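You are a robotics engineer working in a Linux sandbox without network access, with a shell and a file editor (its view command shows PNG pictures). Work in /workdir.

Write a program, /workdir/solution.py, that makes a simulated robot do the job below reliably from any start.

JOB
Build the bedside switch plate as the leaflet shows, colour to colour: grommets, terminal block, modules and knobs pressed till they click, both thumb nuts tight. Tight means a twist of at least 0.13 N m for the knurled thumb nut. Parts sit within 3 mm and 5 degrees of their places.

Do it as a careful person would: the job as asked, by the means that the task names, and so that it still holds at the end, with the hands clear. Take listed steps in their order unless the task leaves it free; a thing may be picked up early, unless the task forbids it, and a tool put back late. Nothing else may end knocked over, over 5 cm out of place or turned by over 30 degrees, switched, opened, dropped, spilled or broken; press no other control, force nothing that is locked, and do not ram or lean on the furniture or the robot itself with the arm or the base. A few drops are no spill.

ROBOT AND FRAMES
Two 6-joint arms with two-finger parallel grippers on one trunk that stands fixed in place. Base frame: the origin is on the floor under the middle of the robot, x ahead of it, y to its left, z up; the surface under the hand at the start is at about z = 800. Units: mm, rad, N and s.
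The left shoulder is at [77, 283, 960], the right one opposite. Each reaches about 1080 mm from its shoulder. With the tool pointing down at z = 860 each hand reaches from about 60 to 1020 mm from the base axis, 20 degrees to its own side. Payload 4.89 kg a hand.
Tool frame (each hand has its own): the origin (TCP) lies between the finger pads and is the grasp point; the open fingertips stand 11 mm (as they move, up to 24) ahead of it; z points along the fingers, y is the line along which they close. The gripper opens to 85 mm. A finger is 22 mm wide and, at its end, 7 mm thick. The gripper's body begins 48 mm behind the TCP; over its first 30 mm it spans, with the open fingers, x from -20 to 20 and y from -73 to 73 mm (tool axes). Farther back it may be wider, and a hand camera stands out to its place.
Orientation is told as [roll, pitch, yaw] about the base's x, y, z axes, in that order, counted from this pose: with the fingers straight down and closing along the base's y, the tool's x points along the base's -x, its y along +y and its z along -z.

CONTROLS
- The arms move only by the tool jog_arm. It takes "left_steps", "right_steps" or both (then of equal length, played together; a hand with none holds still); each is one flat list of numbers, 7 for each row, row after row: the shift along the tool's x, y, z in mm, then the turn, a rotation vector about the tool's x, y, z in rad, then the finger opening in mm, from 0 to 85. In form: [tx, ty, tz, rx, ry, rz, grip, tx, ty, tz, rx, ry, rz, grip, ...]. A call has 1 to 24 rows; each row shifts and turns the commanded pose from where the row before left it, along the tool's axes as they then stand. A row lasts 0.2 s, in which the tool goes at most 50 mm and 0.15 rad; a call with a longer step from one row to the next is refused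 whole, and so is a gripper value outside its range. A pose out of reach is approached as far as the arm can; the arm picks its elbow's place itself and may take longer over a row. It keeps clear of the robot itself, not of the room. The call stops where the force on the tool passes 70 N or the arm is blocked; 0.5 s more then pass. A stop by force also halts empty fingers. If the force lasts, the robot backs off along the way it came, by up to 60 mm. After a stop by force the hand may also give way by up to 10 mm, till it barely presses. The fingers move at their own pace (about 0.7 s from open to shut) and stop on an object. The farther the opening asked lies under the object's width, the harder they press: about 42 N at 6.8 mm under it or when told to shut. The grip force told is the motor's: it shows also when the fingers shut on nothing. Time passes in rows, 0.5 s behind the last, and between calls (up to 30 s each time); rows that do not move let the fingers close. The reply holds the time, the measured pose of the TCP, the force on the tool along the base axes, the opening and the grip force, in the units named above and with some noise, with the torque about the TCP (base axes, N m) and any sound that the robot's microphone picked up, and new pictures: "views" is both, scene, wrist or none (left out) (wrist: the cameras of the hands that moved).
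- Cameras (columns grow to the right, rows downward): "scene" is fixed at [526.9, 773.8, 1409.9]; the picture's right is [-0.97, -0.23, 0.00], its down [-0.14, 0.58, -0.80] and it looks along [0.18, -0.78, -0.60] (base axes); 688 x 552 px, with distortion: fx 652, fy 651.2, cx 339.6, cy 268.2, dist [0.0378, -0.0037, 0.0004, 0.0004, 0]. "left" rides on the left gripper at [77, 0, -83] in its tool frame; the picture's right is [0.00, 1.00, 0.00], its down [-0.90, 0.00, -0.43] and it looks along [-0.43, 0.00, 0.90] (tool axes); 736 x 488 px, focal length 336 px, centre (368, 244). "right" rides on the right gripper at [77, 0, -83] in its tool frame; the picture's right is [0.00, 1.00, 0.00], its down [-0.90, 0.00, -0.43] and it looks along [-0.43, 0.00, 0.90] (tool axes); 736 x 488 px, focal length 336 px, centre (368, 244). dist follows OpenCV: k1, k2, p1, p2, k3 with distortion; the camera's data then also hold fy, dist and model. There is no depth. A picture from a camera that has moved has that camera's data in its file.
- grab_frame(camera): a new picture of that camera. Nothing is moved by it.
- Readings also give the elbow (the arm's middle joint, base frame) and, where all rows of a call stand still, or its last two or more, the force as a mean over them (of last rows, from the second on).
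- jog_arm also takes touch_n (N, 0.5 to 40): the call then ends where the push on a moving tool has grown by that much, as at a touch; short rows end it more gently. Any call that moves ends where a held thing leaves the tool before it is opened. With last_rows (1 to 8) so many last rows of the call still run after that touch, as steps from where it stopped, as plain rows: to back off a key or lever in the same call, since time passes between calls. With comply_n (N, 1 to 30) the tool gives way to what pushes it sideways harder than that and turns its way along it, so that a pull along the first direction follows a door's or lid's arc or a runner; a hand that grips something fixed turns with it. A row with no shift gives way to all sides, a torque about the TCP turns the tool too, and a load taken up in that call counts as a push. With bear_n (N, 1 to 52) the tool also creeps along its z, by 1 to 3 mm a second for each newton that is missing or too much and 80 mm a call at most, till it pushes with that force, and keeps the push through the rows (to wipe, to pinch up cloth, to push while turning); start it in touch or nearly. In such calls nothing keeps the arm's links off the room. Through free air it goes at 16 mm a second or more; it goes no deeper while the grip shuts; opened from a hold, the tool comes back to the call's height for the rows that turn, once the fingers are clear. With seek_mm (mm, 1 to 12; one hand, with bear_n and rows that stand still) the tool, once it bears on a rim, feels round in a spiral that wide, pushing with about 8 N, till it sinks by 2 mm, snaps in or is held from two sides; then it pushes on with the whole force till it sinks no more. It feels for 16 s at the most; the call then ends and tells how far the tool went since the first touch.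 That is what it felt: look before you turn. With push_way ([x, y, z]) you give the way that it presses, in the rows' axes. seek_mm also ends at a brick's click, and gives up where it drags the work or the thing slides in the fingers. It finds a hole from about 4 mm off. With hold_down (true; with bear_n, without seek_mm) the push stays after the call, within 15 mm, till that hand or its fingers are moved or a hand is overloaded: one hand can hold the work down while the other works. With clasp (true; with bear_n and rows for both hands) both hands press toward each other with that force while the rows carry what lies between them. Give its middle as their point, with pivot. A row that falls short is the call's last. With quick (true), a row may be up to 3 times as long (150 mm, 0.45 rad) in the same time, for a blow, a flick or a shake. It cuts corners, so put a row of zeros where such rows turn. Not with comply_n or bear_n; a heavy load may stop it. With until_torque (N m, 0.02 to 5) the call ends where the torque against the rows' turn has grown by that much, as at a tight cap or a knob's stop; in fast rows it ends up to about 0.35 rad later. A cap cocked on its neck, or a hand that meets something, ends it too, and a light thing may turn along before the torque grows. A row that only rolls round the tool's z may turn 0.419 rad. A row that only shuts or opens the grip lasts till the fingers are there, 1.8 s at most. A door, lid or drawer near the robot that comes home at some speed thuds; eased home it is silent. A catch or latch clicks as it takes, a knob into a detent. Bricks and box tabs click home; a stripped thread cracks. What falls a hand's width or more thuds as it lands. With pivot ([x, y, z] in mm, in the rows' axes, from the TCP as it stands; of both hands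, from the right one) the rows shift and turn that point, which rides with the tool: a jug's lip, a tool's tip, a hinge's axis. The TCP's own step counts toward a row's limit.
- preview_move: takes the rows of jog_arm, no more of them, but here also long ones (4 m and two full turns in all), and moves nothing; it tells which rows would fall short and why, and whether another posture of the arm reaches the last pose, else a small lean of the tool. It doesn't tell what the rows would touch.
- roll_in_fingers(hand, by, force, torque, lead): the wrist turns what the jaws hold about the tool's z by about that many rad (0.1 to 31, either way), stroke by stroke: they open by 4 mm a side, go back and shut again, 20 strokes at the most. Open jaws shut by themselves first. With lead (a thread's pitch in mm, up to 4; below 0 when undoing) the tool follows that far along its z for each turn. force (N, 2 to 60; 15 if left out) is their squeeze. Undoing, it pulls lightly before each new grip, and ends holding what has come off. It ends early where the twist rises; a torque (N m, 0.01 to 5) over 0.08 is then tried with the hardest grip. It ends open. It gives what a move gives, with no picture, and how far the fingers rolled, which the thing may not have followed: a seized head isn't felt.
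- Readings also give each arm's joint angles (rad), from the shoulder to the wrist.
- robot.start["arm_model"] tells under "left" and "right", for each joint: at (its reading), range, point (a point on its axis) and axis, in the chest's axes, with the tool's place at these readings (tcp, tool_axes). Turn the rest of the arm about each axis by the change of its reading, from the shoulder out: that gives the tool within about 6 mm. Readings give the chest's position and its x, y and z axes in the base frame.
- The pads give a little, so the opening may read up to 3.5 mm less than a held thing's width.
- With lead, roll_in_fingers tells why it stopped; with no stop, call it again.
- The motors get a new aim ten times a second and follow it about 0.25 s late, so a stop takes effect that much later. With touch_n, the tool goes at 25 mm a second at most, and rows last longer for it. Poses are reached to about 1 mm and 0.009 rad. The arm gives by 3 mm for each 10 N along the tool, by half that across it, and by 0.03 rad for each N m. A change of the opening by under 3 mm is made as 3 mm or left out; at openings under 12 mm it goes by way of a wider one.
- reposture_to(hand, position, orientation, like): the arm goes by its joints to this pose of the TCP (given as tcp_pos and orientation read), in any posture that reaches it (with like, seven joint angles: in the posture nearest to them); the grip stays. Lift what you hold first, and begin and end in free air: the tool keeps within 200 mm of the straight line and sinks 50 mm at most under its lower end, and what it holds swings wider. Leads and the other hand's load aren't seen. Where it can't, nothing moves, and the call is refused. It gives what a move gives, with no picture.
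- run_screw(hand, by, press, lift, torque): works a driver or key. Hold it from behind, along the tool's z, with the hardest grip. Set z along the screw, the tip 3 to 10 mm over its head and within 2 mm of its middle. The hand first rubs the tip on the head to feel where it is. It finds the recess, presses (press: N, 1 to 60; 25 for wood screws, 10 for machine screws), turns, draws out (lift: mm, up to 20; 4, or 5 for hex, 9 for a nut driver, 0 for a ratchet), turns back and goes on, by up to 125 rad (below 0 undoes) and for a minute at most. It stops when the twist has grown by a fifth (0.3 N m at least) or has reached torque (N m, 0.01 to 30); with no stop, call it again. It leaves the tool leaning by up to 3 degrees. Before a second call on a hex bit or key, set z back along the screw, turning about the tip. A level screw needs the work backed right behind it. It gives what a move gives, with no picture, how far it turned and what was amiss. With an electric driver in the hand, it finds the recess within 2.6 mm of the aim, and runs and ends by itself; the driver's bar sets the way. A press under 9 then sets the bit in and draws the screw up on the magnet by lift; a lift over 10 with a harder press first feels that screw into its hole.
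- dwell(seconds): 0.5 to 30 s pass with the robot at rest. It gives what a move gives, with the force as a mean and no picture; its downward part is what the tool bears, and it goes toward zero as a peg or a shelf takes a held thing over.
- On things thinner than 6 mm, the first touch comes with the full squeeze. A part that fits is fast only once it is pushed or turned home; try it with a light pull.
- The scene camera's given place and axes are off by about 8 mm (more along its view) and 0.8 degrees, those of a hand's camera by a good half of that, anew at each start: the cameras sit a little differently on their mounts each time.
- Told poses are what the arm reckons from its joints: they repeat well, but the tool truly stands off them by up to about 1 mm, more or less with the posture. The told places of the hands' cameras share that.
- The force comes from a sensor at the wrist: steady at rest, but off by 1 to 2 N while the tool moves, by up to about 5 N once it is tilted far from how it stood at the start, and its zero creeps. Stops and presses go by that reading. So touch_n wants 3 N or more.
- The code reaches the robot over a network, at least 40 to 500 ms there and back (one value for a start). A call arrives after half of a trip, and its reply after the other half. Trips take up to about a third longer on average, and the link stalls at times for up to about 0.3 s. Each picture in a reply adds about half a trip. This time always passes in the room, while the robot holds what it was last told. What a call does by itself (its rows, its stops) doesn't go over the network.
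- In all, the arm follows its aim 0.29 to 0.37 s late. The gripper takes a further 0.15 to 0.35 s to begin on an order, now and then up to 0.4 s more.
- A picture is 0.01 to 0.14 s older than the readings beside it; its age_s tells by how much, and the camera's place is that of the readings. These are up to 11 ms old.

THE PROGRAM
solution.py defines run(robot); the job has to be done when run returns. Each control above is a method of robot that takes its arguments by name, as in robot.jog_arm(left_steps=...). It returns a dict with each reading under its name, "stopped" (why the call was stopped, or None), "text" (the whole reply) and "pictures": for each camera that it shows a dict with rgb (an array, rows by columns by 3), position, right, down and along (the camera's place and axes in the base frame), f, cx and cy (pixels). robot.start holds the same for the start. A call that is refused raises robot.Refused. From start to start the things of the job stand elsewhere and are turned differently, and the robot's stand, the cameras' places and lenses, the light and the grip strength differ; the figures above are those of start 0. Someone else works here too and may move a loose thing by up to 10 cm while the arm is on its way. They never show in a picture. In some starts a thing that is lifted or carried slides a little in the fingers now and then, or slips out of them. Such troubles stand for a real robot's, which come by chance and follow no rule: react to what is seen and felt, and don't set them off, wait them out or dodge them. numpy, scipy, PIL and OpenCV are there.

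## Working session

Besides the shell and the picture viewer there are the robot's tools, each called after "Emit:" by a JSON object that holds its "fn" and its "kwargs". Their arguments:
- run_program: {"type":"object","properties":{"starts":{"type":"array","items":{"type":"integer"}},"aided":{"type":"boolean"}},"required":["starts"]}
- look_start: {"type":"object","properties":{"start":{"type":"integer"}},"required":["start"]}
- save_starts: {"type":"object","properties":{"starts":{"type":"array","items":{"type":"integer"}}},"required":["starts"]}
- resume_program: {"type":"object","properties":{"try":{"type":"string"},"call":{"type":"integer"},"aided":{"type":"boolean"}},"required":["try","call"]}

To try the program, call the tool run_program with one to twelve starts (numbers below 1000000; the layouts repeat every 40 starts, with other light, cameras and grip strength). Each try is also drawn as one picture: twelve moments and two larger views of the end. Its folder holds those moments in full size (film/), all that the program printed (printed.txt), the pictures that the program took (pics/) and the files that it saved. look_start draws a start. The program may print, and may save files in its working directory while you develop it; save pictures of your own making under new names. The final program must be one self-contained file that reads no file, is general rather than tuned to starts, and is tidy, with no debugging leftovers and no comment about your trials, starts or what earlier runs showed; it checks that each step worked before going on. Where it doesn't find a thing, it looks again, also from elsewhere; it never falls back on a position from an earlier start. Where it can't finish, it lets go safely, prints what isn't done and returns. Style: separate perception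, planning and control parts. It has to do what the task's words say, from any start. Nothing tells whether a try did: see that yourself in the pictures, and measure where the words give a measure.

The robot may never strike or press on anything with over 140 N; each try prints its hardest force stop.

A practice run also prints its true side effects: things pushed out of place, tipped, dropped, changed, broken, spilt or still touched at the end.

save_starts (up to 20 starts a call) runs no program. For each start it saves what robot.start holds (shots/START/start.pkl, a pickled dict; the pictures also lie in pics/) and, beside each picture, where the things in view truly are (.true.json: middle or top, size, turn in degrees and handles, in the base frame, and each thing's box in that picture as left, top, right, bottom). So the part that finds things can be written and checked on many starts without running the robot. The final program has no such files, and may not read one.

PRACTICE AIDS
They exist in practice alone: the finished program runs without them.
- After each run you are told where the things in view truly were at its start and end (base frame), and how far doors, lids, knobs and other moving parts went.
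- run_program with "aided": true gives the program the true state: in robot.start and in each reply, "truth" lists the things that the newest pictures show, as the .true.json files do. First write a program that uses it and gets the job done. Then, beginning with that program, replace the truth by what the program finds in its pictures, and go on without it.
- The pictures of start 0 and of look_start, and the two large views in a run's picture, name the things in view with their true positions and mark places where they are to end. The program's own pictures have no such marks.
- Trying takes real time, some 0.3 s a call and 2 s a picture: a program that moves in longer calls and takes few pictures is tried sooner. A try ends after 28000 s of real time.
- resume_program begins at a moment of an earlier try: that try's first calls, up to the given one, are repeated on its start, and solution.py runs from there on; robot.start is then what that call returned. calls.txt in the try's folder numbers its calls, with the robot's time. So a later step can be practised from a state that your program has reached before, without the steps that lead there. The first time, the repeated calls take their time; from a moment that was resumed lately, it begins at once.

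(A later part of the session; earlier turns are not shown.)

Emit:
{"fn": "run_program", "kwargs": {"starts": [6,11,17,29], "aided": true}}

```text
start 6: the program ran to its end; ended at 55 s after 33 calls; force stops 0; side effects: none; picture: runs/015_start6/film.png
truly, at the start (base frame, mm): grey grid frame middle [780.0, 315.0, 816.0], turned -90.0 degrees; brass faceplate middle [894.0, 341.0, 824.0], turned 87.0 degrees; rubber cable grommet middle [710.0, 245.0, 820.0], turned -90.0 degrees; rubber cable grommet middle [726.0, 280.0, 820.0], turned -172.0 degrees; earth terminal block middle [736.0, 358.0, 819.0], turned 93.0 degrees; rocker switch module middle [935.0, -215.0, 824.0], turned 153.0 degrees; red dimmer module middle [903.0, 40.0, 824.0], turned 179.0 degrees; blue dimmer module middle [929.0, -157.0, 824.0], turned -156.0 degrees; charger module middle [909.0, -80.0, 824.0], turned 140.0 degrees; knurled thumb nut middle [880.0, -233.0, 819.0], turned -125.0 degrees; red dimmer knob middle [771.0, -87.0, 820.0], turned -79.0 degrees; knurled thumb nut middle [783.0, -264.0, 819.0], turned 52.0 degrees; blue dimmer knob middle [639.0, -96.0, 808.0], turned 44.0 degrees; drill driver chuck middle [887.0, 510.0, 1007.0], turned to -0.0 degrees (shut 0.0, open 360.0); mounted steel back box middle [800.0, 90.0, 851.0], turned -90.0 degrees
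truly, at the end (base frame, mm): grey grid frame middle [780.0, 315.0, 816.0], turned -90.0 degrees; brass faceplate middle [894.0, 341.0, 824.0], turned 87.0 degrees; rubber cable grommet middle [710.0, 245.0, 820.0], turned -90.0 degrees; rubber cable grommet middle [726.0, 280.0, 820.0], turned -172.0 degrees; earth terminal block middle [736.0, 358.0, 819.0], turned 93.0 degrees; rocker switch module middle [935.0, -215.0, 824.0], turned 153.0 degrees; red dimmer module middle [903.0, 40.0, 824.0], turned 179.0 degrees; blue dimmer module middle [929.0, -157.0, 824.0], turned -156.0 degrees; charger module middle [909.0, -80.0, 824.0], turned 140.0 degrees; knurled thumb nut middle [880.0, -233.0, 819.0], turned -125.0 degrees; red dimmer knob middle [771.0, -87.0, 820.0], turned -79.0 degrees; knurled thumb nut middle [783.0, -264.0, 819.0], turned 52.0 degrees; blue dimmer knob middle [639.0, -96.0, 808.0], turned 44.0 degrees; glue gun switch middle [800.0, -520.0, 949.0], turned to -8.0 degrees (shut -8.0, open 8.0); glue gun trigger middle [791.0, -504.0, 885.0], slid to -0.0 (shut 0.0, open 12.0); glue gun middle [786.0, -496.0, 873.0], turned -150.0 degrees
truly, parts that move: drill driver chuck turns from 0 (shut) to 360 (open) degrees: -0 at the start, -0 to -0 on the way, -0 at the end; arbor press ram slides from 0 (shut) to 40 (open) mm: -0 at the start, -0 to -0 on the way, -0 at the end; fluted dowel slides from 0 (shut) to 25 (open) mm: 0 at the start, 0 to 0 on the way, 0 at the end; glue gun switch turns from -8 (shut) to 8 (open) degrees: -8 at the start, -8 to -8 on the way, -8 at the end; glue gun trigger slides from 0 (shut) to 12 (open) mm: -0 at the start, -0 to -0 on the way, -0 at the end

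start 11: the program ran to its end; ended at 61 s after 34 calls; force stops 0; side effects: none; picture: runs/015_start11/film.png
truly, at the start (base frame, mm): grey grid frame middle [730.0, 215.0, 816.0], turned -90.0 degrees; brass faceplate middle [825.0, 215.0, 824.0], turned -90.0 degrees; rubber cable grommet middle [677.0, 244.0, 820.0], turned -126.0 degrees; rubber cable grommet middle [651.0, 56.0, 820.0], turned 78.0 degrees; earth terminal block middle [658.0, -74.0, 819.0], turned -52.0 degrees; rocker switch module middle [828.0, -423.0, 812.0], turned 100.0 degrees; red dimmer module middle [872.0, -177.0, 824.0], turned 43.0 degrees; blue dimmer module middle [610.0, -171.0, 820.0], turned 179.0 degrees; charger module middle [840.0, -36.0, 824.0], turned 15.0 degrees; knurled thumb nut middle [651.0, -120.0, 819.0], turned -14.0 degrees; red dimmer knob middle [564.0, -182.0, 808.0], turned 34.0 degrees; knurled thumb nut middle [680.0, -339.0, 819.0], turned 101.0 degrees; blue dimmer knob middle [636.0, -306.0, 820.0], turned -106.0 degrees; drill driver chuck middle [837.0, 410.0, 1007.0], turned to -0.0 degrees (shut 0.0, open 360.0); mounted steel back box middle [750.0, -10.0, 851.0], turned -90.0 degrees
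truly, at the end (base frame, mm): grey grid frame middle [730.0, 215.0, 816.0], turned -90.0 degrees; brass faceplate middle [825.0, 215.0, 824.0], turned -90.0 degrees; rubber cable grommet middle [677.0, 244.0, 820.0], turned -126.0 degrees; rubber cable grommet middle [651.0, 56.0, 820.0], turned 78.0 degrees; earth terminal block middle [658.0, -74.0, 819.0], turned -52.0 degrees; rocker switch module middle [828.0, -423.0, 812.0], turned 100.0 degrees; red dimmer module middle [872.0, -177.0, 824.0], turned 43.0 degrees; blue dimmer module middle [610.0, -171.0, 820.0], turned 179.0 degrees; charger module middle [840.0, -36.0, 824.0], turned 15.0 degrees; knurled thumb nut middle [651.0, -120.0, 819.0], turned -14.0 degrees; red dimmer knob middle [564.0, -182.0, 808.0], turned 34.0 degrees; knurled thumb nut middle [680.0, -339.0, 819.0], turned 101.0 degrees; blue dimmer knob middle [636.0, -306.0, 820.0], turned -106.0 degrees; drill driver chuck middle [837.0, 410.0, 1007.0], turned to -0.0 degrees (shut 0.0, open 360.0); glue gun middle [736.0, -596.0, 873.0], turned -150.0 degrees; opened caulk cartridge middle [779.0, 516.0, 829.0], turned -102.0 degrees
truly, parts that move: drill driver chuck turns from 0 (shut) to 360 (open) degrees: -0 at the start, -0 to -0 on the way, -0 at the end; drill driver trigger slides from 0 (shut) to 8 (open) mm: -0 at the start, -0 to -0 on the way, -0 at the end; arbor press ram slides from 0 (shut) to 40 (open) mm: -0 at the start, -0 to -0 on the way, -0 at the end; fluted dowel slides from 0 (shut) to 25 (open) mm: 0 at the start, 0 to 0 on the way, 0 at the end; glue gun trigger slides from 0 (shut) to 12 (open) mm: -0 at the start, -0 to -0 on the way, -0 at the end

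start 17: the program ran to its end; ended at 61 s after 34 calls; force stops 0; side effects: none; picture: runs/015_start17/film.png
truly, at the start (base frame, mm): grey grid frame middle [680.0, 265.0, 816.0], turned -90.0 degrees; brass faceplate middle [775.0, 265.0, 824.0], turned -90.0 degrees; rubber cable grommet middle [620.0, 114.0, 820.0], turned -12.0 degrees; rubber cable grommet middle [610.0, 245.0, 820.0], turned -90.0 degrees; earth terminal block middle [635.0, 296.0, 819.0], turned 86.0 degrees; rocker switch module middle [612.0, -66.0, 824.0], turned -2.0 degrees; red dimmer module middle [690.0, -125.0, 834.0], turned -90.0 degrees; blue dimmer module middle [814.0, -341.0, 813.0], turned -81.0 degrees; charger module middle [770.0, -103.0, 824.0], turned -21.0 degrees; knurled thumb nut middle [750.0, -292.0, 819.0], turned 160.0 degrees; red dimmer knob middle [668.0, -340.0, 808.0], turned -6.0 degrees; knurled thumb nut middle [648.0, -181.0, 819.0], turned -150.0 degrees; blue dimmer knob middle [645.0, -278.0, 820.0], turned 20.0 degrees; glue gun switch middle [700.0, -570.0, 949.0], turned to -8.0 degrees (shut -8.0, open 8.0); glue gun trigger middle [691.0, -555.0, 885.0], slid to -0.0 (shut 0.0, open 12.0); mounted steel back box middle [700.0, 40.0, 851.0], turned -90.0 degrees
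truly, at the end (base frame, mm): grey grid frame middle [680.0, 265.0, 816.0], turned -90.0 degrees; brass faceplate middle [775.0, 265.0, 824.0], turned -90.0 degrees; rubber cable grommet middle [620.0, 114.0, 820.0], turned -12.0 degrees; rubber cable grommet middle [610.0, 245.0, 820.0], turned -90.0 degrees; earth terminal block middle [635.0, 296.0, 819.0], turned 86.0 degrees; rocker switch module middle [612.0, -66.0, 824.0], turned -2.0 degrees; red dimmer module middle [690.0, -125.0, 834.0], turned -90.0 degrees; blue dimmer module middle [814.0, -341.0, 813.0], turned -81.0 degrees; charger module middle [770.0, -103.0, 824.0], turned -21.0 degrees; knurled thumb nut middle [750.0, -292.0, 819.0], turned 160.0 degrees; red dimmer knob middle [668.0, -340.0, 808.0], turned -6.0 degrees; knurled thumb nut middle [648.0, -181.0, 819.0], turned -150.0 degrees; blue dimmer knob middle [645.0, -278.0, 820.0], turned 20.0 degrees; glue gun switch middle [700.0, -570.0, 949.0], turned to -8.0 degrees (shut -8.0, open 8.0); glue gun trigger middle [691.0, -555.0, 885.0], slid to -0.0 (shut 0.0, open 12.0); glue gun middle [686.0, -546.0, 873.0], turned -150.0 degrees
truly, parts that move: glue gun switch turns from -8 (shut) to 8 (open) degrees: -8 at the start, -8 to -8 on the way, -8 at the end; glue gun trigger slides from 0 (shut) to 12 (open) mm: -0 at the start, -0 to -0 on the way, -0 at the end; drill driver direction switch slides from 0 (shut) to 8 (open) mm: 0 at the start, 0 to 0 on the way, 0 at the end; drill driver battery release button slides from 0 (shut) to 4 (open) mm: -0 at the start, -0 to -0 on the way, -0 at the end; arbor press ram slides from 0 (shut) to 40 (open) mm: -0 at the start, -0 to -0 on the way, -0 at the end; fluted dowel slides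 from 0 (shut) to 25 (open) mm: 0 at the start, 0 to 0 on the way, 0 at the end

start 29: the program ran to its end; ended at 52 s after 33 calls; force stops 0; side effects: none; picture: runs/015_start29/film.png
truly, at the start (base frame, mm): grey grid frame middle [699.0, 287.0, 816.0], turned -88.0 degrees; brass faceplate middle [775.0, 315.0, 824.0], turned -90.0 degrees; rubber cable grommet middle [600.0, 238.0, 820.0], turned 116.0 degrees; rubber cable grommet middle [610.0, 295.0, 820.0], turned -90.0 degrees; earth terminal block middle [606.0, 337.0, 819.0], turned -99.0 degrees; rocker switch module middle [827.0, -223.0, 824.0], turned -80.0 degrees; red dimmer module middle [819.0, -42.0, 824.0], turned -124.0 degrees; blue dimmer module middle [822.0, -106.0, 824.0], turned -147.0 degrees; charger module middle [833.0, 112.0, 824.0], turned -14.0 degrees; knurled thumb nut middle [731.0, -156.0, 819.0], turned -1.0 degrees; red dimmer knob middle [682.0, -282.0, 813.0], turned -54.0 degrees; knurled thumb nut middle [551.0, -199.0, 809.0], turned -88.0 degrees; blue dimmer knob middle [524.0, -84.0, 808.0], turned -160.0 degrees; drill driver chuck middle [787.0, 510.0, 1007.0], turned to -0.0 degrees (shut 0.0, open 360.0); drill driver trigger middle [882.0, 510.0, 959.0], slid to -0.0 (shut 0.0, open 8.0); drill driver middle [895.0, 510.0, 944.0], turned 90.0 degrees
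truly, at the end (base frame, mm): grey grid frame middle [699.0, 287.0, 816.0], turned -88.0 degrees; brass faceplate middle [775.0, 315.0, 824.0], turned -90.0 degrees; rubber cable grommet middle [600.0, 238.0, 820.0], turned 116.0 degrees; rubber cable grommet middle [610.0, 295.0, 820.0], turned -90.0 degrees; earth terminal block middle [606.0, 337.0, 819.0], turned -99.0 degrees; rocker switch module middle [827.0, -223.0, 824.0], turned -80.0 degrees; red dimmer module middle [819.0, -42.0, 824.0], turned -124.0 degrees; blue dimmer module middle [822.0, -106.0, 824.0], turned -147.0 degrees; charger module middle [833.0, 112.0, 824.0], turned -14.0 degrees; knurled thumb nut middle [731.0, -156.0, 819.0], turned -1.0 degrees; red dimmer knob middle [682.0, -282.0, 813.0], turned -54.0 degrees; knurled thumb nut middle [551.0, -199.0, 809.0], turned -88.0 degrees; blue dimmer knob middle [524.0, -84.0, 808.0], turned -160.0 degrees; glue gun switch middle [700.0, -520.0, 949.0], turned to -8.0 degrees (shut -8.0, open 8.0); drill driver chuck middle [787.0, 510.0, 1007.0], turned to -0.0 degrees (shut 0.0, open 360.0); glue gun trigger middle [691.0, -505.0, 885.0], slid to -0.0 (shut 0.0, open 12.0)
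truly, parts that move: drill driver chuck turns from 0 (shut) to 360 (open) degrees: -0 at the start, -0 to -0 on the way, -0 at the end; drill driver trigger slides from 0 (shut) to 8 (open) mm: -0 at the start, -0 to -0 on the way, -0 at the end; arbor press ram slides from 0 (shut) to 40 (open) mm: -0 at the start, -0 to -0 on the way, -0 at the end; fluted dowel slides from 0 (shut) to 25 (open) mm: 0 at the start, 0 to 0 on the way, 0 at the end; glue gun switch turns from -8 (shut) to 8 (open) degrees: -8 at the start, -8 to -8 on the way, -8 at the end; glue gun trigger slides from 0 (shut) to 12 (open) mm: -0 at the start, -0 to -0 on the way, -0 at the end
```

```bash
cd /workdir && ls -la && cat src/10_geom.py && cat dev/kin.py
```

```text
total 112
drwxr-xr-x  8 agent agent  4096 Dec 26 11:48 .
drwxr-xr-x 22 root  root   4096 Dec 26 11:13 ..
drwxr-xr-x  2 agent agent  4096 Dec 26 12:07 dev
drwxr-xr-x  2 agent agent  4096 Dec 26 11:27 pics
drwxr-xr-x 18 agent agent  4096 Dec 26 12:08 runs
drwxr-xr-x 42 agent agent  4096 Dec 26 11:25 shots
-rw-r--r--  1 agent agent  9765 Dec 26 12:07 solution.py
drwxr-xr-x  2 agent agent  4096 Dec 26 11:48 src
drwxr-xr-x  3 agent agent  4096 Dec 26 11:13 start0
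-rw-r--r--  1 agent agent   588 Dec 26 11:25 tab.py
-rw-r--r--  1 agent agent 56213 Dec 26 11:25 tab.txt
-rw-r--r--  1 agent agent   670 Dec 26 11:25 tab2.py
"""Builds the bedside switch plate with a two-armed robot.

Parts of this file: geometry, the kit, perception, planning, control and the job.
Units are mm, rad and N; poses are in the robot's base frame unless said otherwise.
"""
import itertools
import math

import cv2
import numpy as np
from scipy import ndimage
from scipy.spatial.transform import Rotation


# ======================================================================================
# Geometry
# ======================================================================================

def vec(*values):
    return np.array(values, float)


EX, EY, UP = np.eye(3)
TOOL_DOWN = np.diag([-1.0, 1.0, -1.0])


def norm(v):
    return float(np.linalg.norm(v))


def unit(v):
    return v / (np.linalg.norm(v, axis=-1, keepdims=True) + 1e-12)


def turn(rotation_vector):
    return Rotation.from_rotvec(rotation_vector).as_matrix()


def turn_vector(matrix):
    return Rotation.from_matrix(matrix).as_rotvec()


def angle_between(a, b):
    return math.acos(min(1.0, max(-1.0, float(a @ b))))


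def turn_onto(a, b):
    """The least turn that takes the unit vector a to b."""
    return turn(unit(np.cross(a, b)) * angle_between(a, b))


def axes_from(z, x):
    """Right-handed axes with the given z and with x as near as can be to the given x."""
    z = unit(z)
    x = unit(x - z * (x @ z))
    return np.column_stack([x, np.cross(z, x), z])


class Pose:
    """A rigid placement: R holds the axes as columns, p is the origin."""

    def __init__(self, R=None, p=(0, 0, 0)):
        self.R = np.eye(3) if R is None else R
        self.p = np.array(p, float)

    def __matmul__(self, other):
        return Pose(self.R @ other.R, self.R @ other.p + self.p)

    def inverse(self):
        return Pose(self.R.T, -self.R.T @ self.p)

    def place(self, points):
        return np.asarray(points, float) @ self.R.T + self.p

    def local(self, points):
        return (np.asarray(points, float) - self.p) @ self.R

    def shifted(self, shift):
        return Pose(self.R, self.p + shift)

    def turned(self, rotation_vector, about):
        R = turn(rotation_vector)
        return Pose(R @ self.R, R @ (self.p - about) + about)

    @property
    def z(self):
        return self.R[:, 2]


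def tip_length(opening):
    """How far the fingertips stand ahead of the TCP; the fingers swing on links."""
    return math.sqrt(57.1 ** 2 - (opening / 2 - 4.9) ** 2) - 33.0


class Kinematics:
    def __init__(self, model, chest):
        points = np.array(model["point"]) + chest
        across, along = vec(*model["axis"][1]), vec(*model["tool_axes"][2])
        self.hub = points[0]
        self.upper = norm(np.cross(points[3] - points[1], across))
        self.fore = norm(np.cross(points[4] - points[3], across))
        self.offset = (points[5] - self.hub) @ across
        self.link = abs((points[6] - points[5]) @ vec(*model["axis"][5]))
        self.hand = (model["tcp"] + chest - points[5]) @ along
        self.roll_limit = model["range"][6][1]

    def wrist(self, p, z):
        centre = p - self.hand * z
        x, y = (centre - self.hub)[:2]
        pan = math.atan2(y, x) - math.asin(np.clip(self.offset / math.hypot(x, y), -1, 1))
        across = vec(-math.sin(pan), math.cos(pan), 0)
        return centre, across, unit(np.cross(z, across))

    def roll(self, tool):
        axis = self.wrist(tool.p, tool.z)[2]
        return math.atan2(-np.cross(axis, tool.R[:, 0]) @ tool.z, -axis @ tool.R[:, 0])

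    def tool(self, p, z, roll):
        return Pose(turn(z * roll) @ axes_from(z, -self.wrist(p, z)[2]), p)

    def slack(self, p, z):
        centre, across, axis = self.wrist(p, z)
        return self.upper + self.fore - norm(centre - self.link * axis - self.offset * across - self.hub)

    def path(self, a, b, step, swing):
        ra, rb = self.roll(a), self.roll(b)
        lean = unit(np.cross(a.z, b.z)) * angle_between(a.z, b.z)
        n = max(1, math.ceil(max(norm(b.p - a.p) / step, (norm(lean) + abs(rb - ra) + angle_between(self.wrist(a.p,a.z)[1],self.wrist(b.p,b.z)[1])) / swing)))
        return [self.tool(a.p + (b.p - a.p) * t, turn(lean * t) @ a.z, ra + (rb - ra) * t) for t in np.arange(1, n + 1) / n]
```

```bash
cd /workdir && cat dev/h2.py dev/log.py dev/mk.sh dev/out.sh dev/ld.py dev/mont.py; ls dev runs; cat tab2.py
```

```text
import pickle,os
A=vec; R0=TOOL_DOWN; rot=turn; tip=tip_length
def Rz(a): return turn(UP*a)
np.set_printoptions(suppress=True,linewidth=200,precision=2)
_out=open('out.txt','w')
def print(*a): _out.write(' '.join(str(x) for x in a)+'\n'); _out.flush()
MODEL=pickle.load(open('/workdir/shots/0/start.pkl','rb'))['arm_model']
class Hand:
    def __init__(s,robot,name):
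        s.r=robot; s.n=name; s.take(robot.start); s.g=min(85,s.w)-(8 if robot.start[name+'_grasp_force']>10 else 0); s.cmd=s.pose; s.k=Kinematics(MODEL[name],vec(0,0,960))
    def take(s,r):
        n=s.n; s.last=r
        s.p=np.array(r[n+'_tcp_pos'],float); s.R=Rotation.from_euler('xyz',r[n+'_orientation']).as_matrix()@R0; s.w=r[n+'_gripper_width']; s.f=np.array(r[n+'_wrist_force']); s.pose=Pose(s.R,s.p)
        return r
    def jog(s,rows,**k):
        for i in range(0,len(rows),24):
            r=s.take(s.r.jog_arm(**{s.n+'_steps':[float(x) for row in rows[i:i+24] for x in row]},**k))
            for row in rows[i:i+24]: s.cmd=s.cmd@Pose(turn(row[3:6]),row[:3])
            if r['stopped'] or 'bear_n' in k or norm(s.cmd.p-s.p)>2.5 or norm(turn_vector(s.cmd.R@s.R.T))>0.02: s.cmd=s.pose
            if r['stopped']:
                if 'touch_n' not in k: print('STOP',s.n,r['stopped'][:100])
                break
        return r
    def go(s,p,R=None,g=None,step=45,frm=None,**k):
        if g is not None: s.g=g
        a=s.cmd if frm is None else frm; rows=[]
        for b in s.k.path(a,Pose(s.cmd.R if R is None else R,p),step,0.11):
            d=a.inverse()@b; rows.append([*d.p,*turn_vector(d.R),s.g]); a=b
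        return s.jog(rows,**k)
def info(H,tag=''):
    r=H.last; n=H.n
    extra=[l for l in r['text'].split('\n') if not l.startswith(('left_','right_','chest','time','left j','right j','pictures'))]
    print(tag,H.p,np.array(r[n+'_orientation']).round(3).tolist(),'F',H.f,'T',r[n+'_torque'],'w',H.w,r[n+'_grasp_force'],[e.replace('the force on the tool changed by as much as was asked','touch').split('; the commanded')[0][:400] for e in extra if not e.startswith('truth')])
def fine(H,p,R,tol=0.35,n=6):
    p=np.array(p,float); H.go(p,R)
    for i in range(n):
        if np.linalg.norm((H.p-p)[:2])<tol and np.linalg.norm(turn_vector(H.R@R.T))<0.008: break
        H.go(p,R,frm=H.pose)
    H.cmd=Pose(R,p)
def grip(H,g):
    H.g=g; H.jog([[0,0,0,0,0,0,g]]); return H.w
def still(H,n=3,**k): return H.jog([[0,0,0,0,0,0,H.g]]*n,**k)
def down(H,d,f=4,step=5):
    n=int(math.ceil(d/step)); v=H.R.T@A(0,0,-d/n)
    return H.jog([list(v)+[0,0,0,H.g]]*n,touch_n=f)
def truth(r,name):
    for t in r.get('truth',[]):
        if name in t['name']: print('   T',t['name'],t['centre'],t.get('yaw'),t.get('tilt'),t.get('foot_top_z'))
def pick(H,c,R,ztip,w,g=0):
    H.go([H.p[0],H.p[1],max(H.p[2],960)],H.R)
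    H.go([c[0],c[1],960],R,g=w+14)
    z=ztip+tip(w)
    H.go([c[0],c[1],z+25],R); fine(H,[c[0],c[1],z],R)
    grip(H,g); still(H,2); info(H,'grip')
    H.go([c[0],c[1],960],R)

def get(r,name,near=None):
    l=[t for t in r['truth'] if name in t['name']]
    if near is not None: l.sort(key=lambda t:np.linalg.norm(np.array(t['centre'][:2])-near[:2]))
    return l[0]
def tool(d,x): d=d/np.linalg.norm(d); x=x-d*(x@d); x/=np.linalg.norm(x); return np.array([x,np.cross(d,x),d]).T
def take(H,F,R,w,lift=60):
    p=F-R[:,2]*tip(w)
    H.go([H.p[0],H.p[1],max(H.p[2],940)],H.R)
    H.go([p[0],p[1],940],R,g=w+14); H.go(p+45*UP,R)
    H.go(p+25*UP,R); fine(H,p,R,0.5,3)
    grip(H,w-8); info(H,'grip')
    H.go(p+lift*UP,R,step=15)
    if H.w<w-4: raise Exception('lost')
def put(H,F,R,w):
    p=F-R[:,2]*tip(w)
    H.go([p[0],p[1],H.p[2]],R,step=25); H.go(p+6*UP,R,step=20)
    if H.w<w-4: raise Exception('lost')
    down(H,10,4,2); info(H,'put %s'%p)
    grip(H,w+14); H.go(H.p+60*UP,R)
def seat(H,F,R,w,depth,forces=(10,30),off=(0,0)):
    p=F-R[:,2]*tip(w)+A(*off,0)
    H.go([H.p[0],H.p[1],max(H.p[2],955)],H.R,step=20)
    H.go([p[0],p[1],955],R,step=25); H.go(p+(depth+5)*UP,R,step=20); fine(H,p+(depth+5)*UP,R,0.35,5); still(H,2,views='wrist'); info(H,'above %s'%p)
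    if H.w<w-4: raise Exception('lost')
    down(H,depth+8,4,2); info(H,'touch')
    for f in forces: still(H,6,bear_n=f); info(H,'bear')
class Logged:
    def __init__(s,robot):
        s._r=robot; s.start=robot.start; s.Refused=robot.Refused; s._n=0; os.makedirs('log',exist_ok=True); s._save('start',{},robot.start)
    def _save(s,name,k,r):
        pickle.dump((name,k,r),open('log/%04d.pkl'%s._n,'wb')); s._n+=1
    def __getattr__(s,name):
        f=getattr(s._r,name)
        def g(**k):
            r=f(**k); s._save(name,k,r); return r
        return g
#!/bin/bash
cd /workdir; cat src/10_geom.py dev/kin.py dev/h2.py dev/log.py dev/$1.py > solution.py; date
#!/bin/bash
d=$(ls -d /workdir/runs/* | tail -1); echo $d; date; cat $d/out.txt | cut -c1-260
import pickle,glob,numpy as np,sys
sys.path.insert(0,'/workdir/dev')
from base import *
def load(run):
    run=glob.glob(f'/workdir/runs/{run}*')[0]
    return [pickle.load(open(f,'rb')) for f in sorted(glob.glob(run+'/log/*.pkl'))]
def views(L,hand):
    out=[]
    for i,(n,k,r) in enumerate(L):
        p=(r.get('pictures') or {}).get(hand)
        if p is not None:
            out.append(dict(i=i,rgb=p['rgb'],c=np.array(p['position']),Rc=np.array([p['right'],p['down'],p['along']]).T,p=np.array(r[hand+'_tcp_pos']) if hand+'_tcp_pos' in r else None,R=ori(r[hand+'_orientation']) if hand+'_orientation' in r else None,q=r.get(hand+'_joint angles')))
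    return out
import sys,cv2,numpy as np
# usage: mont.py out cols scale [crop x0,y0,x1,y1|-] [rot] files...
out,cols,sc,crop,rot=sys.argv[1],int(sys.argv[2]),float(sys.argv[3]),sys.argv[4],int(sys.argv[5])
ims=[]
for f in sys.argv[6:]:
    im=cv2.imread(f)
    if crop!='-':
        a=list(map(int,crop.split(','))); im=im[a[1]:a[3],a[0]:a[2]]
    if rot: im=im[::-1,::-1].copy()
    im=cv2.resize(im,None,fx=sc,fy=sc,interpolation=cv2.INTER_CUBIC if sc>1 else cv2.INTER_AREA)
    cv2.putText(im,f.split('/')[-1][:-4],(3,12),0,0.45,(0,255,255),1)
    ims.append(im)
h=max(i.shape[0] for i in ims); w=max(i.shape[1] for i in ims)
ims=[np.pad(i,((0,h-i.shape[0]),(0,w-i.shape[1]),(0,0))) for i in ims]
while len(ims)%cols: ims.append(np.zeros_like(ims[0]))
cv2.imwrite(out,np.vstack([np.hstack(ims[i:i+cols]) for i in range(0,len(ims),cols)]))
dev:
ba.py
base.py
cal005.pkl
e1.py
e2.py
e3.py
e4.py
e5.py
e6.py
e7.py
h.py
h2.py
kin.py
ld.py
log.py
mk.sh
mont.py
ortho.py
out.sh

runs:
002_start1
004_start0
005_start0
006_start0
007_start0
008_start0
009_start0
010_start0
011_start0
012_start0
013_start2
014_start2
015_start11
015_start17
015_start29
015_start6
import json,glob,pickle,collections
D=collections.defaultdict(list)
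for s in range(40):
    th={}
    for c in ['scene','left','right']:
        for t in json.load(open(f'shots/{s}/pics/000_{c}.true.json'))['things']:
            th[(t['name'],tuple(t.get('centre',t.get('top',[]))))]=t
    for k in sorted(th):
        t=th[k]; D[t['name']].append((s,t))
for n,l in D.items():
    print('##',n,len(l))
    if 'size' not in l[0][1]: print(l[0][1]); continue
    if any(w in n for w in ['gun','drill','board']): print(l[0][1]);continue
    print(' | '.join(f"{s}:{t['centre'][0]:.0f},{t['centre'][1]:.0f},{t['centre'][2]:.0f} y{t['yaw']:.0f} t{t['tilt']}" for s,t in l))
```

View /workdir/start0/pics/000_scene.png

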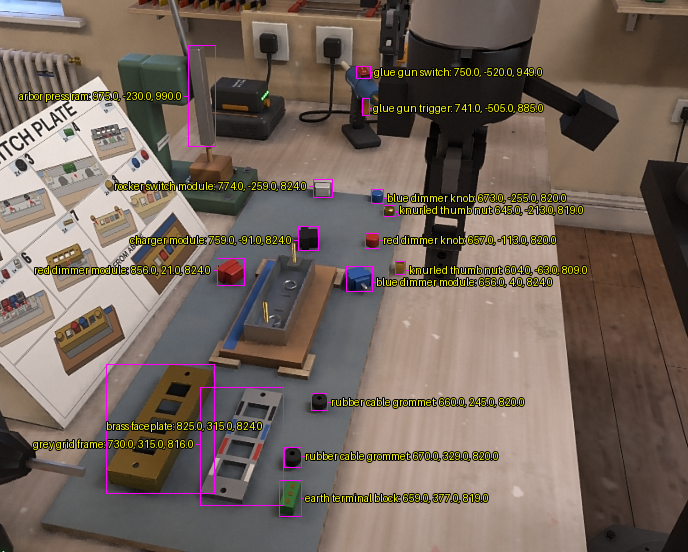

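```bash
cd /workdir && cat dev/e7.py; ls runs/015_start6 runs/015_start6/pics; cat dev/base.py; cat shots/0/pics/000_right.true.json | head -c 3000
```

```text
def cam_pose(H,target,dist,az,el):
    R=Rz(az)@turn(EY*(0.444-el))@R0
    al=R@A(-.43,0,.903); c=A(*target)-al*dist
    return c-R@A(77,0,-83),R
def shot(H,target,dist,az,el):
    p,R=cam_pose(H,target,dist,az,el)
    H.go(p,R); return H.r.grab_frame(camera=H.n)
def run(robot):
    robot=Logged(robot)
    L=Hand(robot,'left'); H=Hand(robot,'right')
    T={t['name']:t for t in robot.start['truth']}
    r=shot(L,(750,150,812),400,0,0.3)
    T.update({t['name']:t for t in r['truth']})
    r=shot(L,(750,50,812),400,0,0.3)
    T.update({t['name']:t for t in r['truth']})
    B=A(*T['mounted steel back box']['centre']); B[2]=840
    print(B)
    for h,sg in ((L,1),(H,-1)):
        for az,el,d in ((0,0.25,220),(1.3,.44,200),(-1.3,.44,200),(0,.7,230)):
            shot(h,B,d,az,el)
        for y in ((0,200) if sg>0 else (0,-170,-320)):
            shot(h,B+A(10,y,-28),300,0,0.35)
        h.go([550,450*sg,1100],R0)
runs/015_start6:
calls.txt
film
film.png
log
out.txt
pics
printed.txt
solution.py

runs/015_start6/pics:
000_left.json
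000_left.png
000_right.json
000_right.png
000_scene.json
000_scene.png
002_left.json
002_left.png
004_left.json
004_left.png
007_left.json
007_left.png
009_left.json
009_left.png
013_left.json
013_left.png
016_left.json
016_left.png
018_left.json
018_left.png
020_left.json
020_left.png
024_right.json
024_right.png
027_right.json
027_right.png
030_right.json
030_right.png
032_right.json
032_right.png
035_right.json
035_right.png
037_right.json
037_right.png
039_right.json
039_right.png
import numpy as np, cv2, math, pickle, os
from scipy.spatial.transform import Rotation as Rot
R0=np.diag([-1.,1,-1])
def rot(v): return Rot.from_rotvec(v).as_matrix()
def rotvec(R): return Rot.from_matrix(R).as_rotvec()
def Rz(a): return rot([0,0,a])
def Ry(a): return rot([0,a,0])
def Rx(a): return rot([a,0,0])
def ori(o): return Rz(o[2])@Ry(o[1])@Rx(o[0])@R0
def A(*a): return np.array(a,float)
class Hand:
    def __init__(s,robot,name):
        s.r=robot; s.n=name; s.g=85.; s.take(robot.start); s.g=min(85,s.w)
    def take(s,r):
        n=s.n; s.last=r
        s.p=np.array(r[n+'_tcp_pos'],float); s.R=ori(r[n+'_orientation']); s.w=r[n+'_gripper_width']; s.f=np.array(r[n+'_wrist_force']); s.q=r[n+'_joint angles']
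        return r
    def rows(s,p,R,g,step=45,ang=0.14,p0=None,R0_=None):
        p0=s.p if p0 is None else p0; Ra=s.R if R0_ is None else R0_
        rv=rotvec(Ra.T@R); n=max(1,int(math.ceil(max(np.linalg.norm(p-p0)/step,np.linalg.norm(rv)/ang))))
        out=[]
        for i in range(n):
            Ri=Ra@rot(rv*i/n)
            out.append(list(Ri.T@(p-p0)/n)+list(rv/n)+[g])
        return out
    def jog(s,rows,**k):
        for i in range(0,len(rows),24):
            r=s.take(s.r.jog_arm(**{s.n+'_steps':[float(x) for row in rows[i:i+24] for x in row]},**k))
            if r['stopped']: print('STOP',s.n,r['stopped'][:70]); break
        return r
    def go(s,p,R=None,g=None,step=45,**k):
        if g is not None: s.g=g
        return s.jog(s.rows(np.array(p,float),s.R if R is None else R,s.g,step),**k)
    def pic(s): return s.r.grab_frame(camera=s.n)
def show(r,tag=''):
    print('--',tag); print(r['text'])
{"time_s": 0.0, "things": [{"name": "grey grid frame", "centre": [730.0, 315.0, 816.0], "size": [150.0, 46.0, 8.0], "yaw": -90.0, "tilt": 0, "foot_top_z": [812.0, 820.0]}, {"name": "brass faceplate", "centre": [825.0, 315.0, 824.0], "size": [160.0, 56.0, 24.0], "yaw": -90.0, "tilt": 0, "foot_top_z": [812.0, 836.0]}, {"name": "rubber cable grommet", "centre": [660.0, 245.0, 820.0], "size": [19.0, 19.0, 16.0], "yaw": -90.0, "tilt": 0, "foot_top_z": [812.0, 828.0]}, {"name": "rubber cable grommet", "centre": [670.0, 329.0, 820.0], "size": [19.0, 19.0, 16.0], "yaw": -89.0, "tilt": 0, "foot_top_z": [812.0, 828.0]}, {"name": "earth terminal block", "centre": [659.0, 377.0, 819.0], "size": [30.0, 14.0, 15.0], "yaw": -91.0, "tilt": 0, "foot_top_z": [812.0, 827.0]}, {"name": "rocker switch module", "centre": [774.0, -259.0, 824.0], "size": [24.0, 34.0, 32.0], "yaw": 103.0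, "tilt": 90, "foot_top_z": [812.0, 836.0], "box": [360, 260, 394, 298]}, {"name": "red dimmer module", "centre": [856.0, 21.0, 824.0], "size": [24.0, 34.0, 44.0], "yaw": 155.0, "tilt": 90, "foot_top_z": [812.0, 836.0], "box": [590, 315, 636, 351]}, {"name": "blue dimmer module", "centre": [656.0, 4.0, 824.0], "size": [24.0, 34.0, 44.0], "yaw": -54.0, "tilt": 90, "foot_top_z": [812.0, 836.0], "box": [623, 152, 681, 197]}, {"name": "charger module", "centre": [759.0, -91.0, 824.0], "size": [24.0, 34.0, 32.0], "yaw": -164.0, "tilt": 90, "foot_top_z": [812.0, 836.0], "box": [514, 247, 556, 285]}, {"name": "knurled thumb nut", "centre": [604.0, -63.0, 809.0], "size": [19.0, 19.0, 14.0], "yaw": 90.0, "tilt": 90, "foot_top_z": [798.0, 820.0], "box": [579, 102, 606, 120]}, {"name": "red dimmer knob", "centre": [657.0, -113.0, 820.0], "size": [22.0, 22.0, 16.0], "yaw": 7.0, "tilt": 0, "foot_top_z": [812.0, 828.0], "box": [516, 158, 546, 184]}, {"name": "knurled thumb nut", "centre": [645.0, -213.0, 819.0], "size": [19.0, 19.0, 14.0], "yaw": -135.0, "tilt": 0, "foot_top_z": [812.0, 826.0], "box": [417, 147, 439, 170]}, {"name": "blue dimmer knob", "centre": [673.0, -255.0, 820.0], "size": [22.0, 22.0, 16.0], "yaw": -131.0, "tilt": 0, "foot_top_z": [812.0, 828.0], "box": [372, 174, 395, 200]}, {"name": "glue gun switch", "centre": [750.0, -520.0, 949.0], "handles": [[754.0, -528.0, 955.0]], "moves": "turns", "axis": [0.87, 0.5, 0.0], "pivot": [750.0, -520.0, 946.0], "now": -8.0, "shut_open": [-8.0, 8.0], "box": [0, 316, 58, 360]}, {"name": "glue gun trigger", "centre": [741.0, -505.0, 885.0], "handles": [[737.0, -499.0, 885.0]], "moves": "slides", "axis": [0.5, -0.87, 0.0], "now": -0.0, "shut_open": [0.0, 12.0]}, {"name": "arbor press ram", "centre": [975.0, -230.0, 990.0], "moves":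 "slides", "axis": [0.0, 0.0, -1.0], "now": -0.0, "shut_open": [0.0, 40.0], "box": [393, 462, 416, 488]}]}
```

```bash
cd /workdir && ls runs/015_start6/pics/*.png && python3 dev/mont.py pics/m.png 2 1 - 0 runs/015_start6/pics/0{07,09,18,35,37,39}_*.png
```

```text
runs/015_start6/pics/000_left.png
runs/015_start6/pics/000_right.png
runs/015_start6/pics/000_scene.png
runs/015_start6/pics/002_left.png
runs/015_start6/pics/004_left.png
runs/015_start6/pics/007_left.png
runs/015_start6/pics/009_left.png
runs/015_start6/pics/013_left.png
runs/015_start6/pics/016_left.png
runs/015_start6/pics/018_left.png
runs/015_start6/pics/020_left.png
runs/015_start6/pics/024_right.png
runs/015_start6/pics/027_right.png
runs/015_start6/pics/030_right.png
runs/015_start6/pics/032_right.png
runs/015_start6/pics/035_right.png
runs/015_start6/pics/037_right.png
runs/015_start6/pics/039_right.png
```

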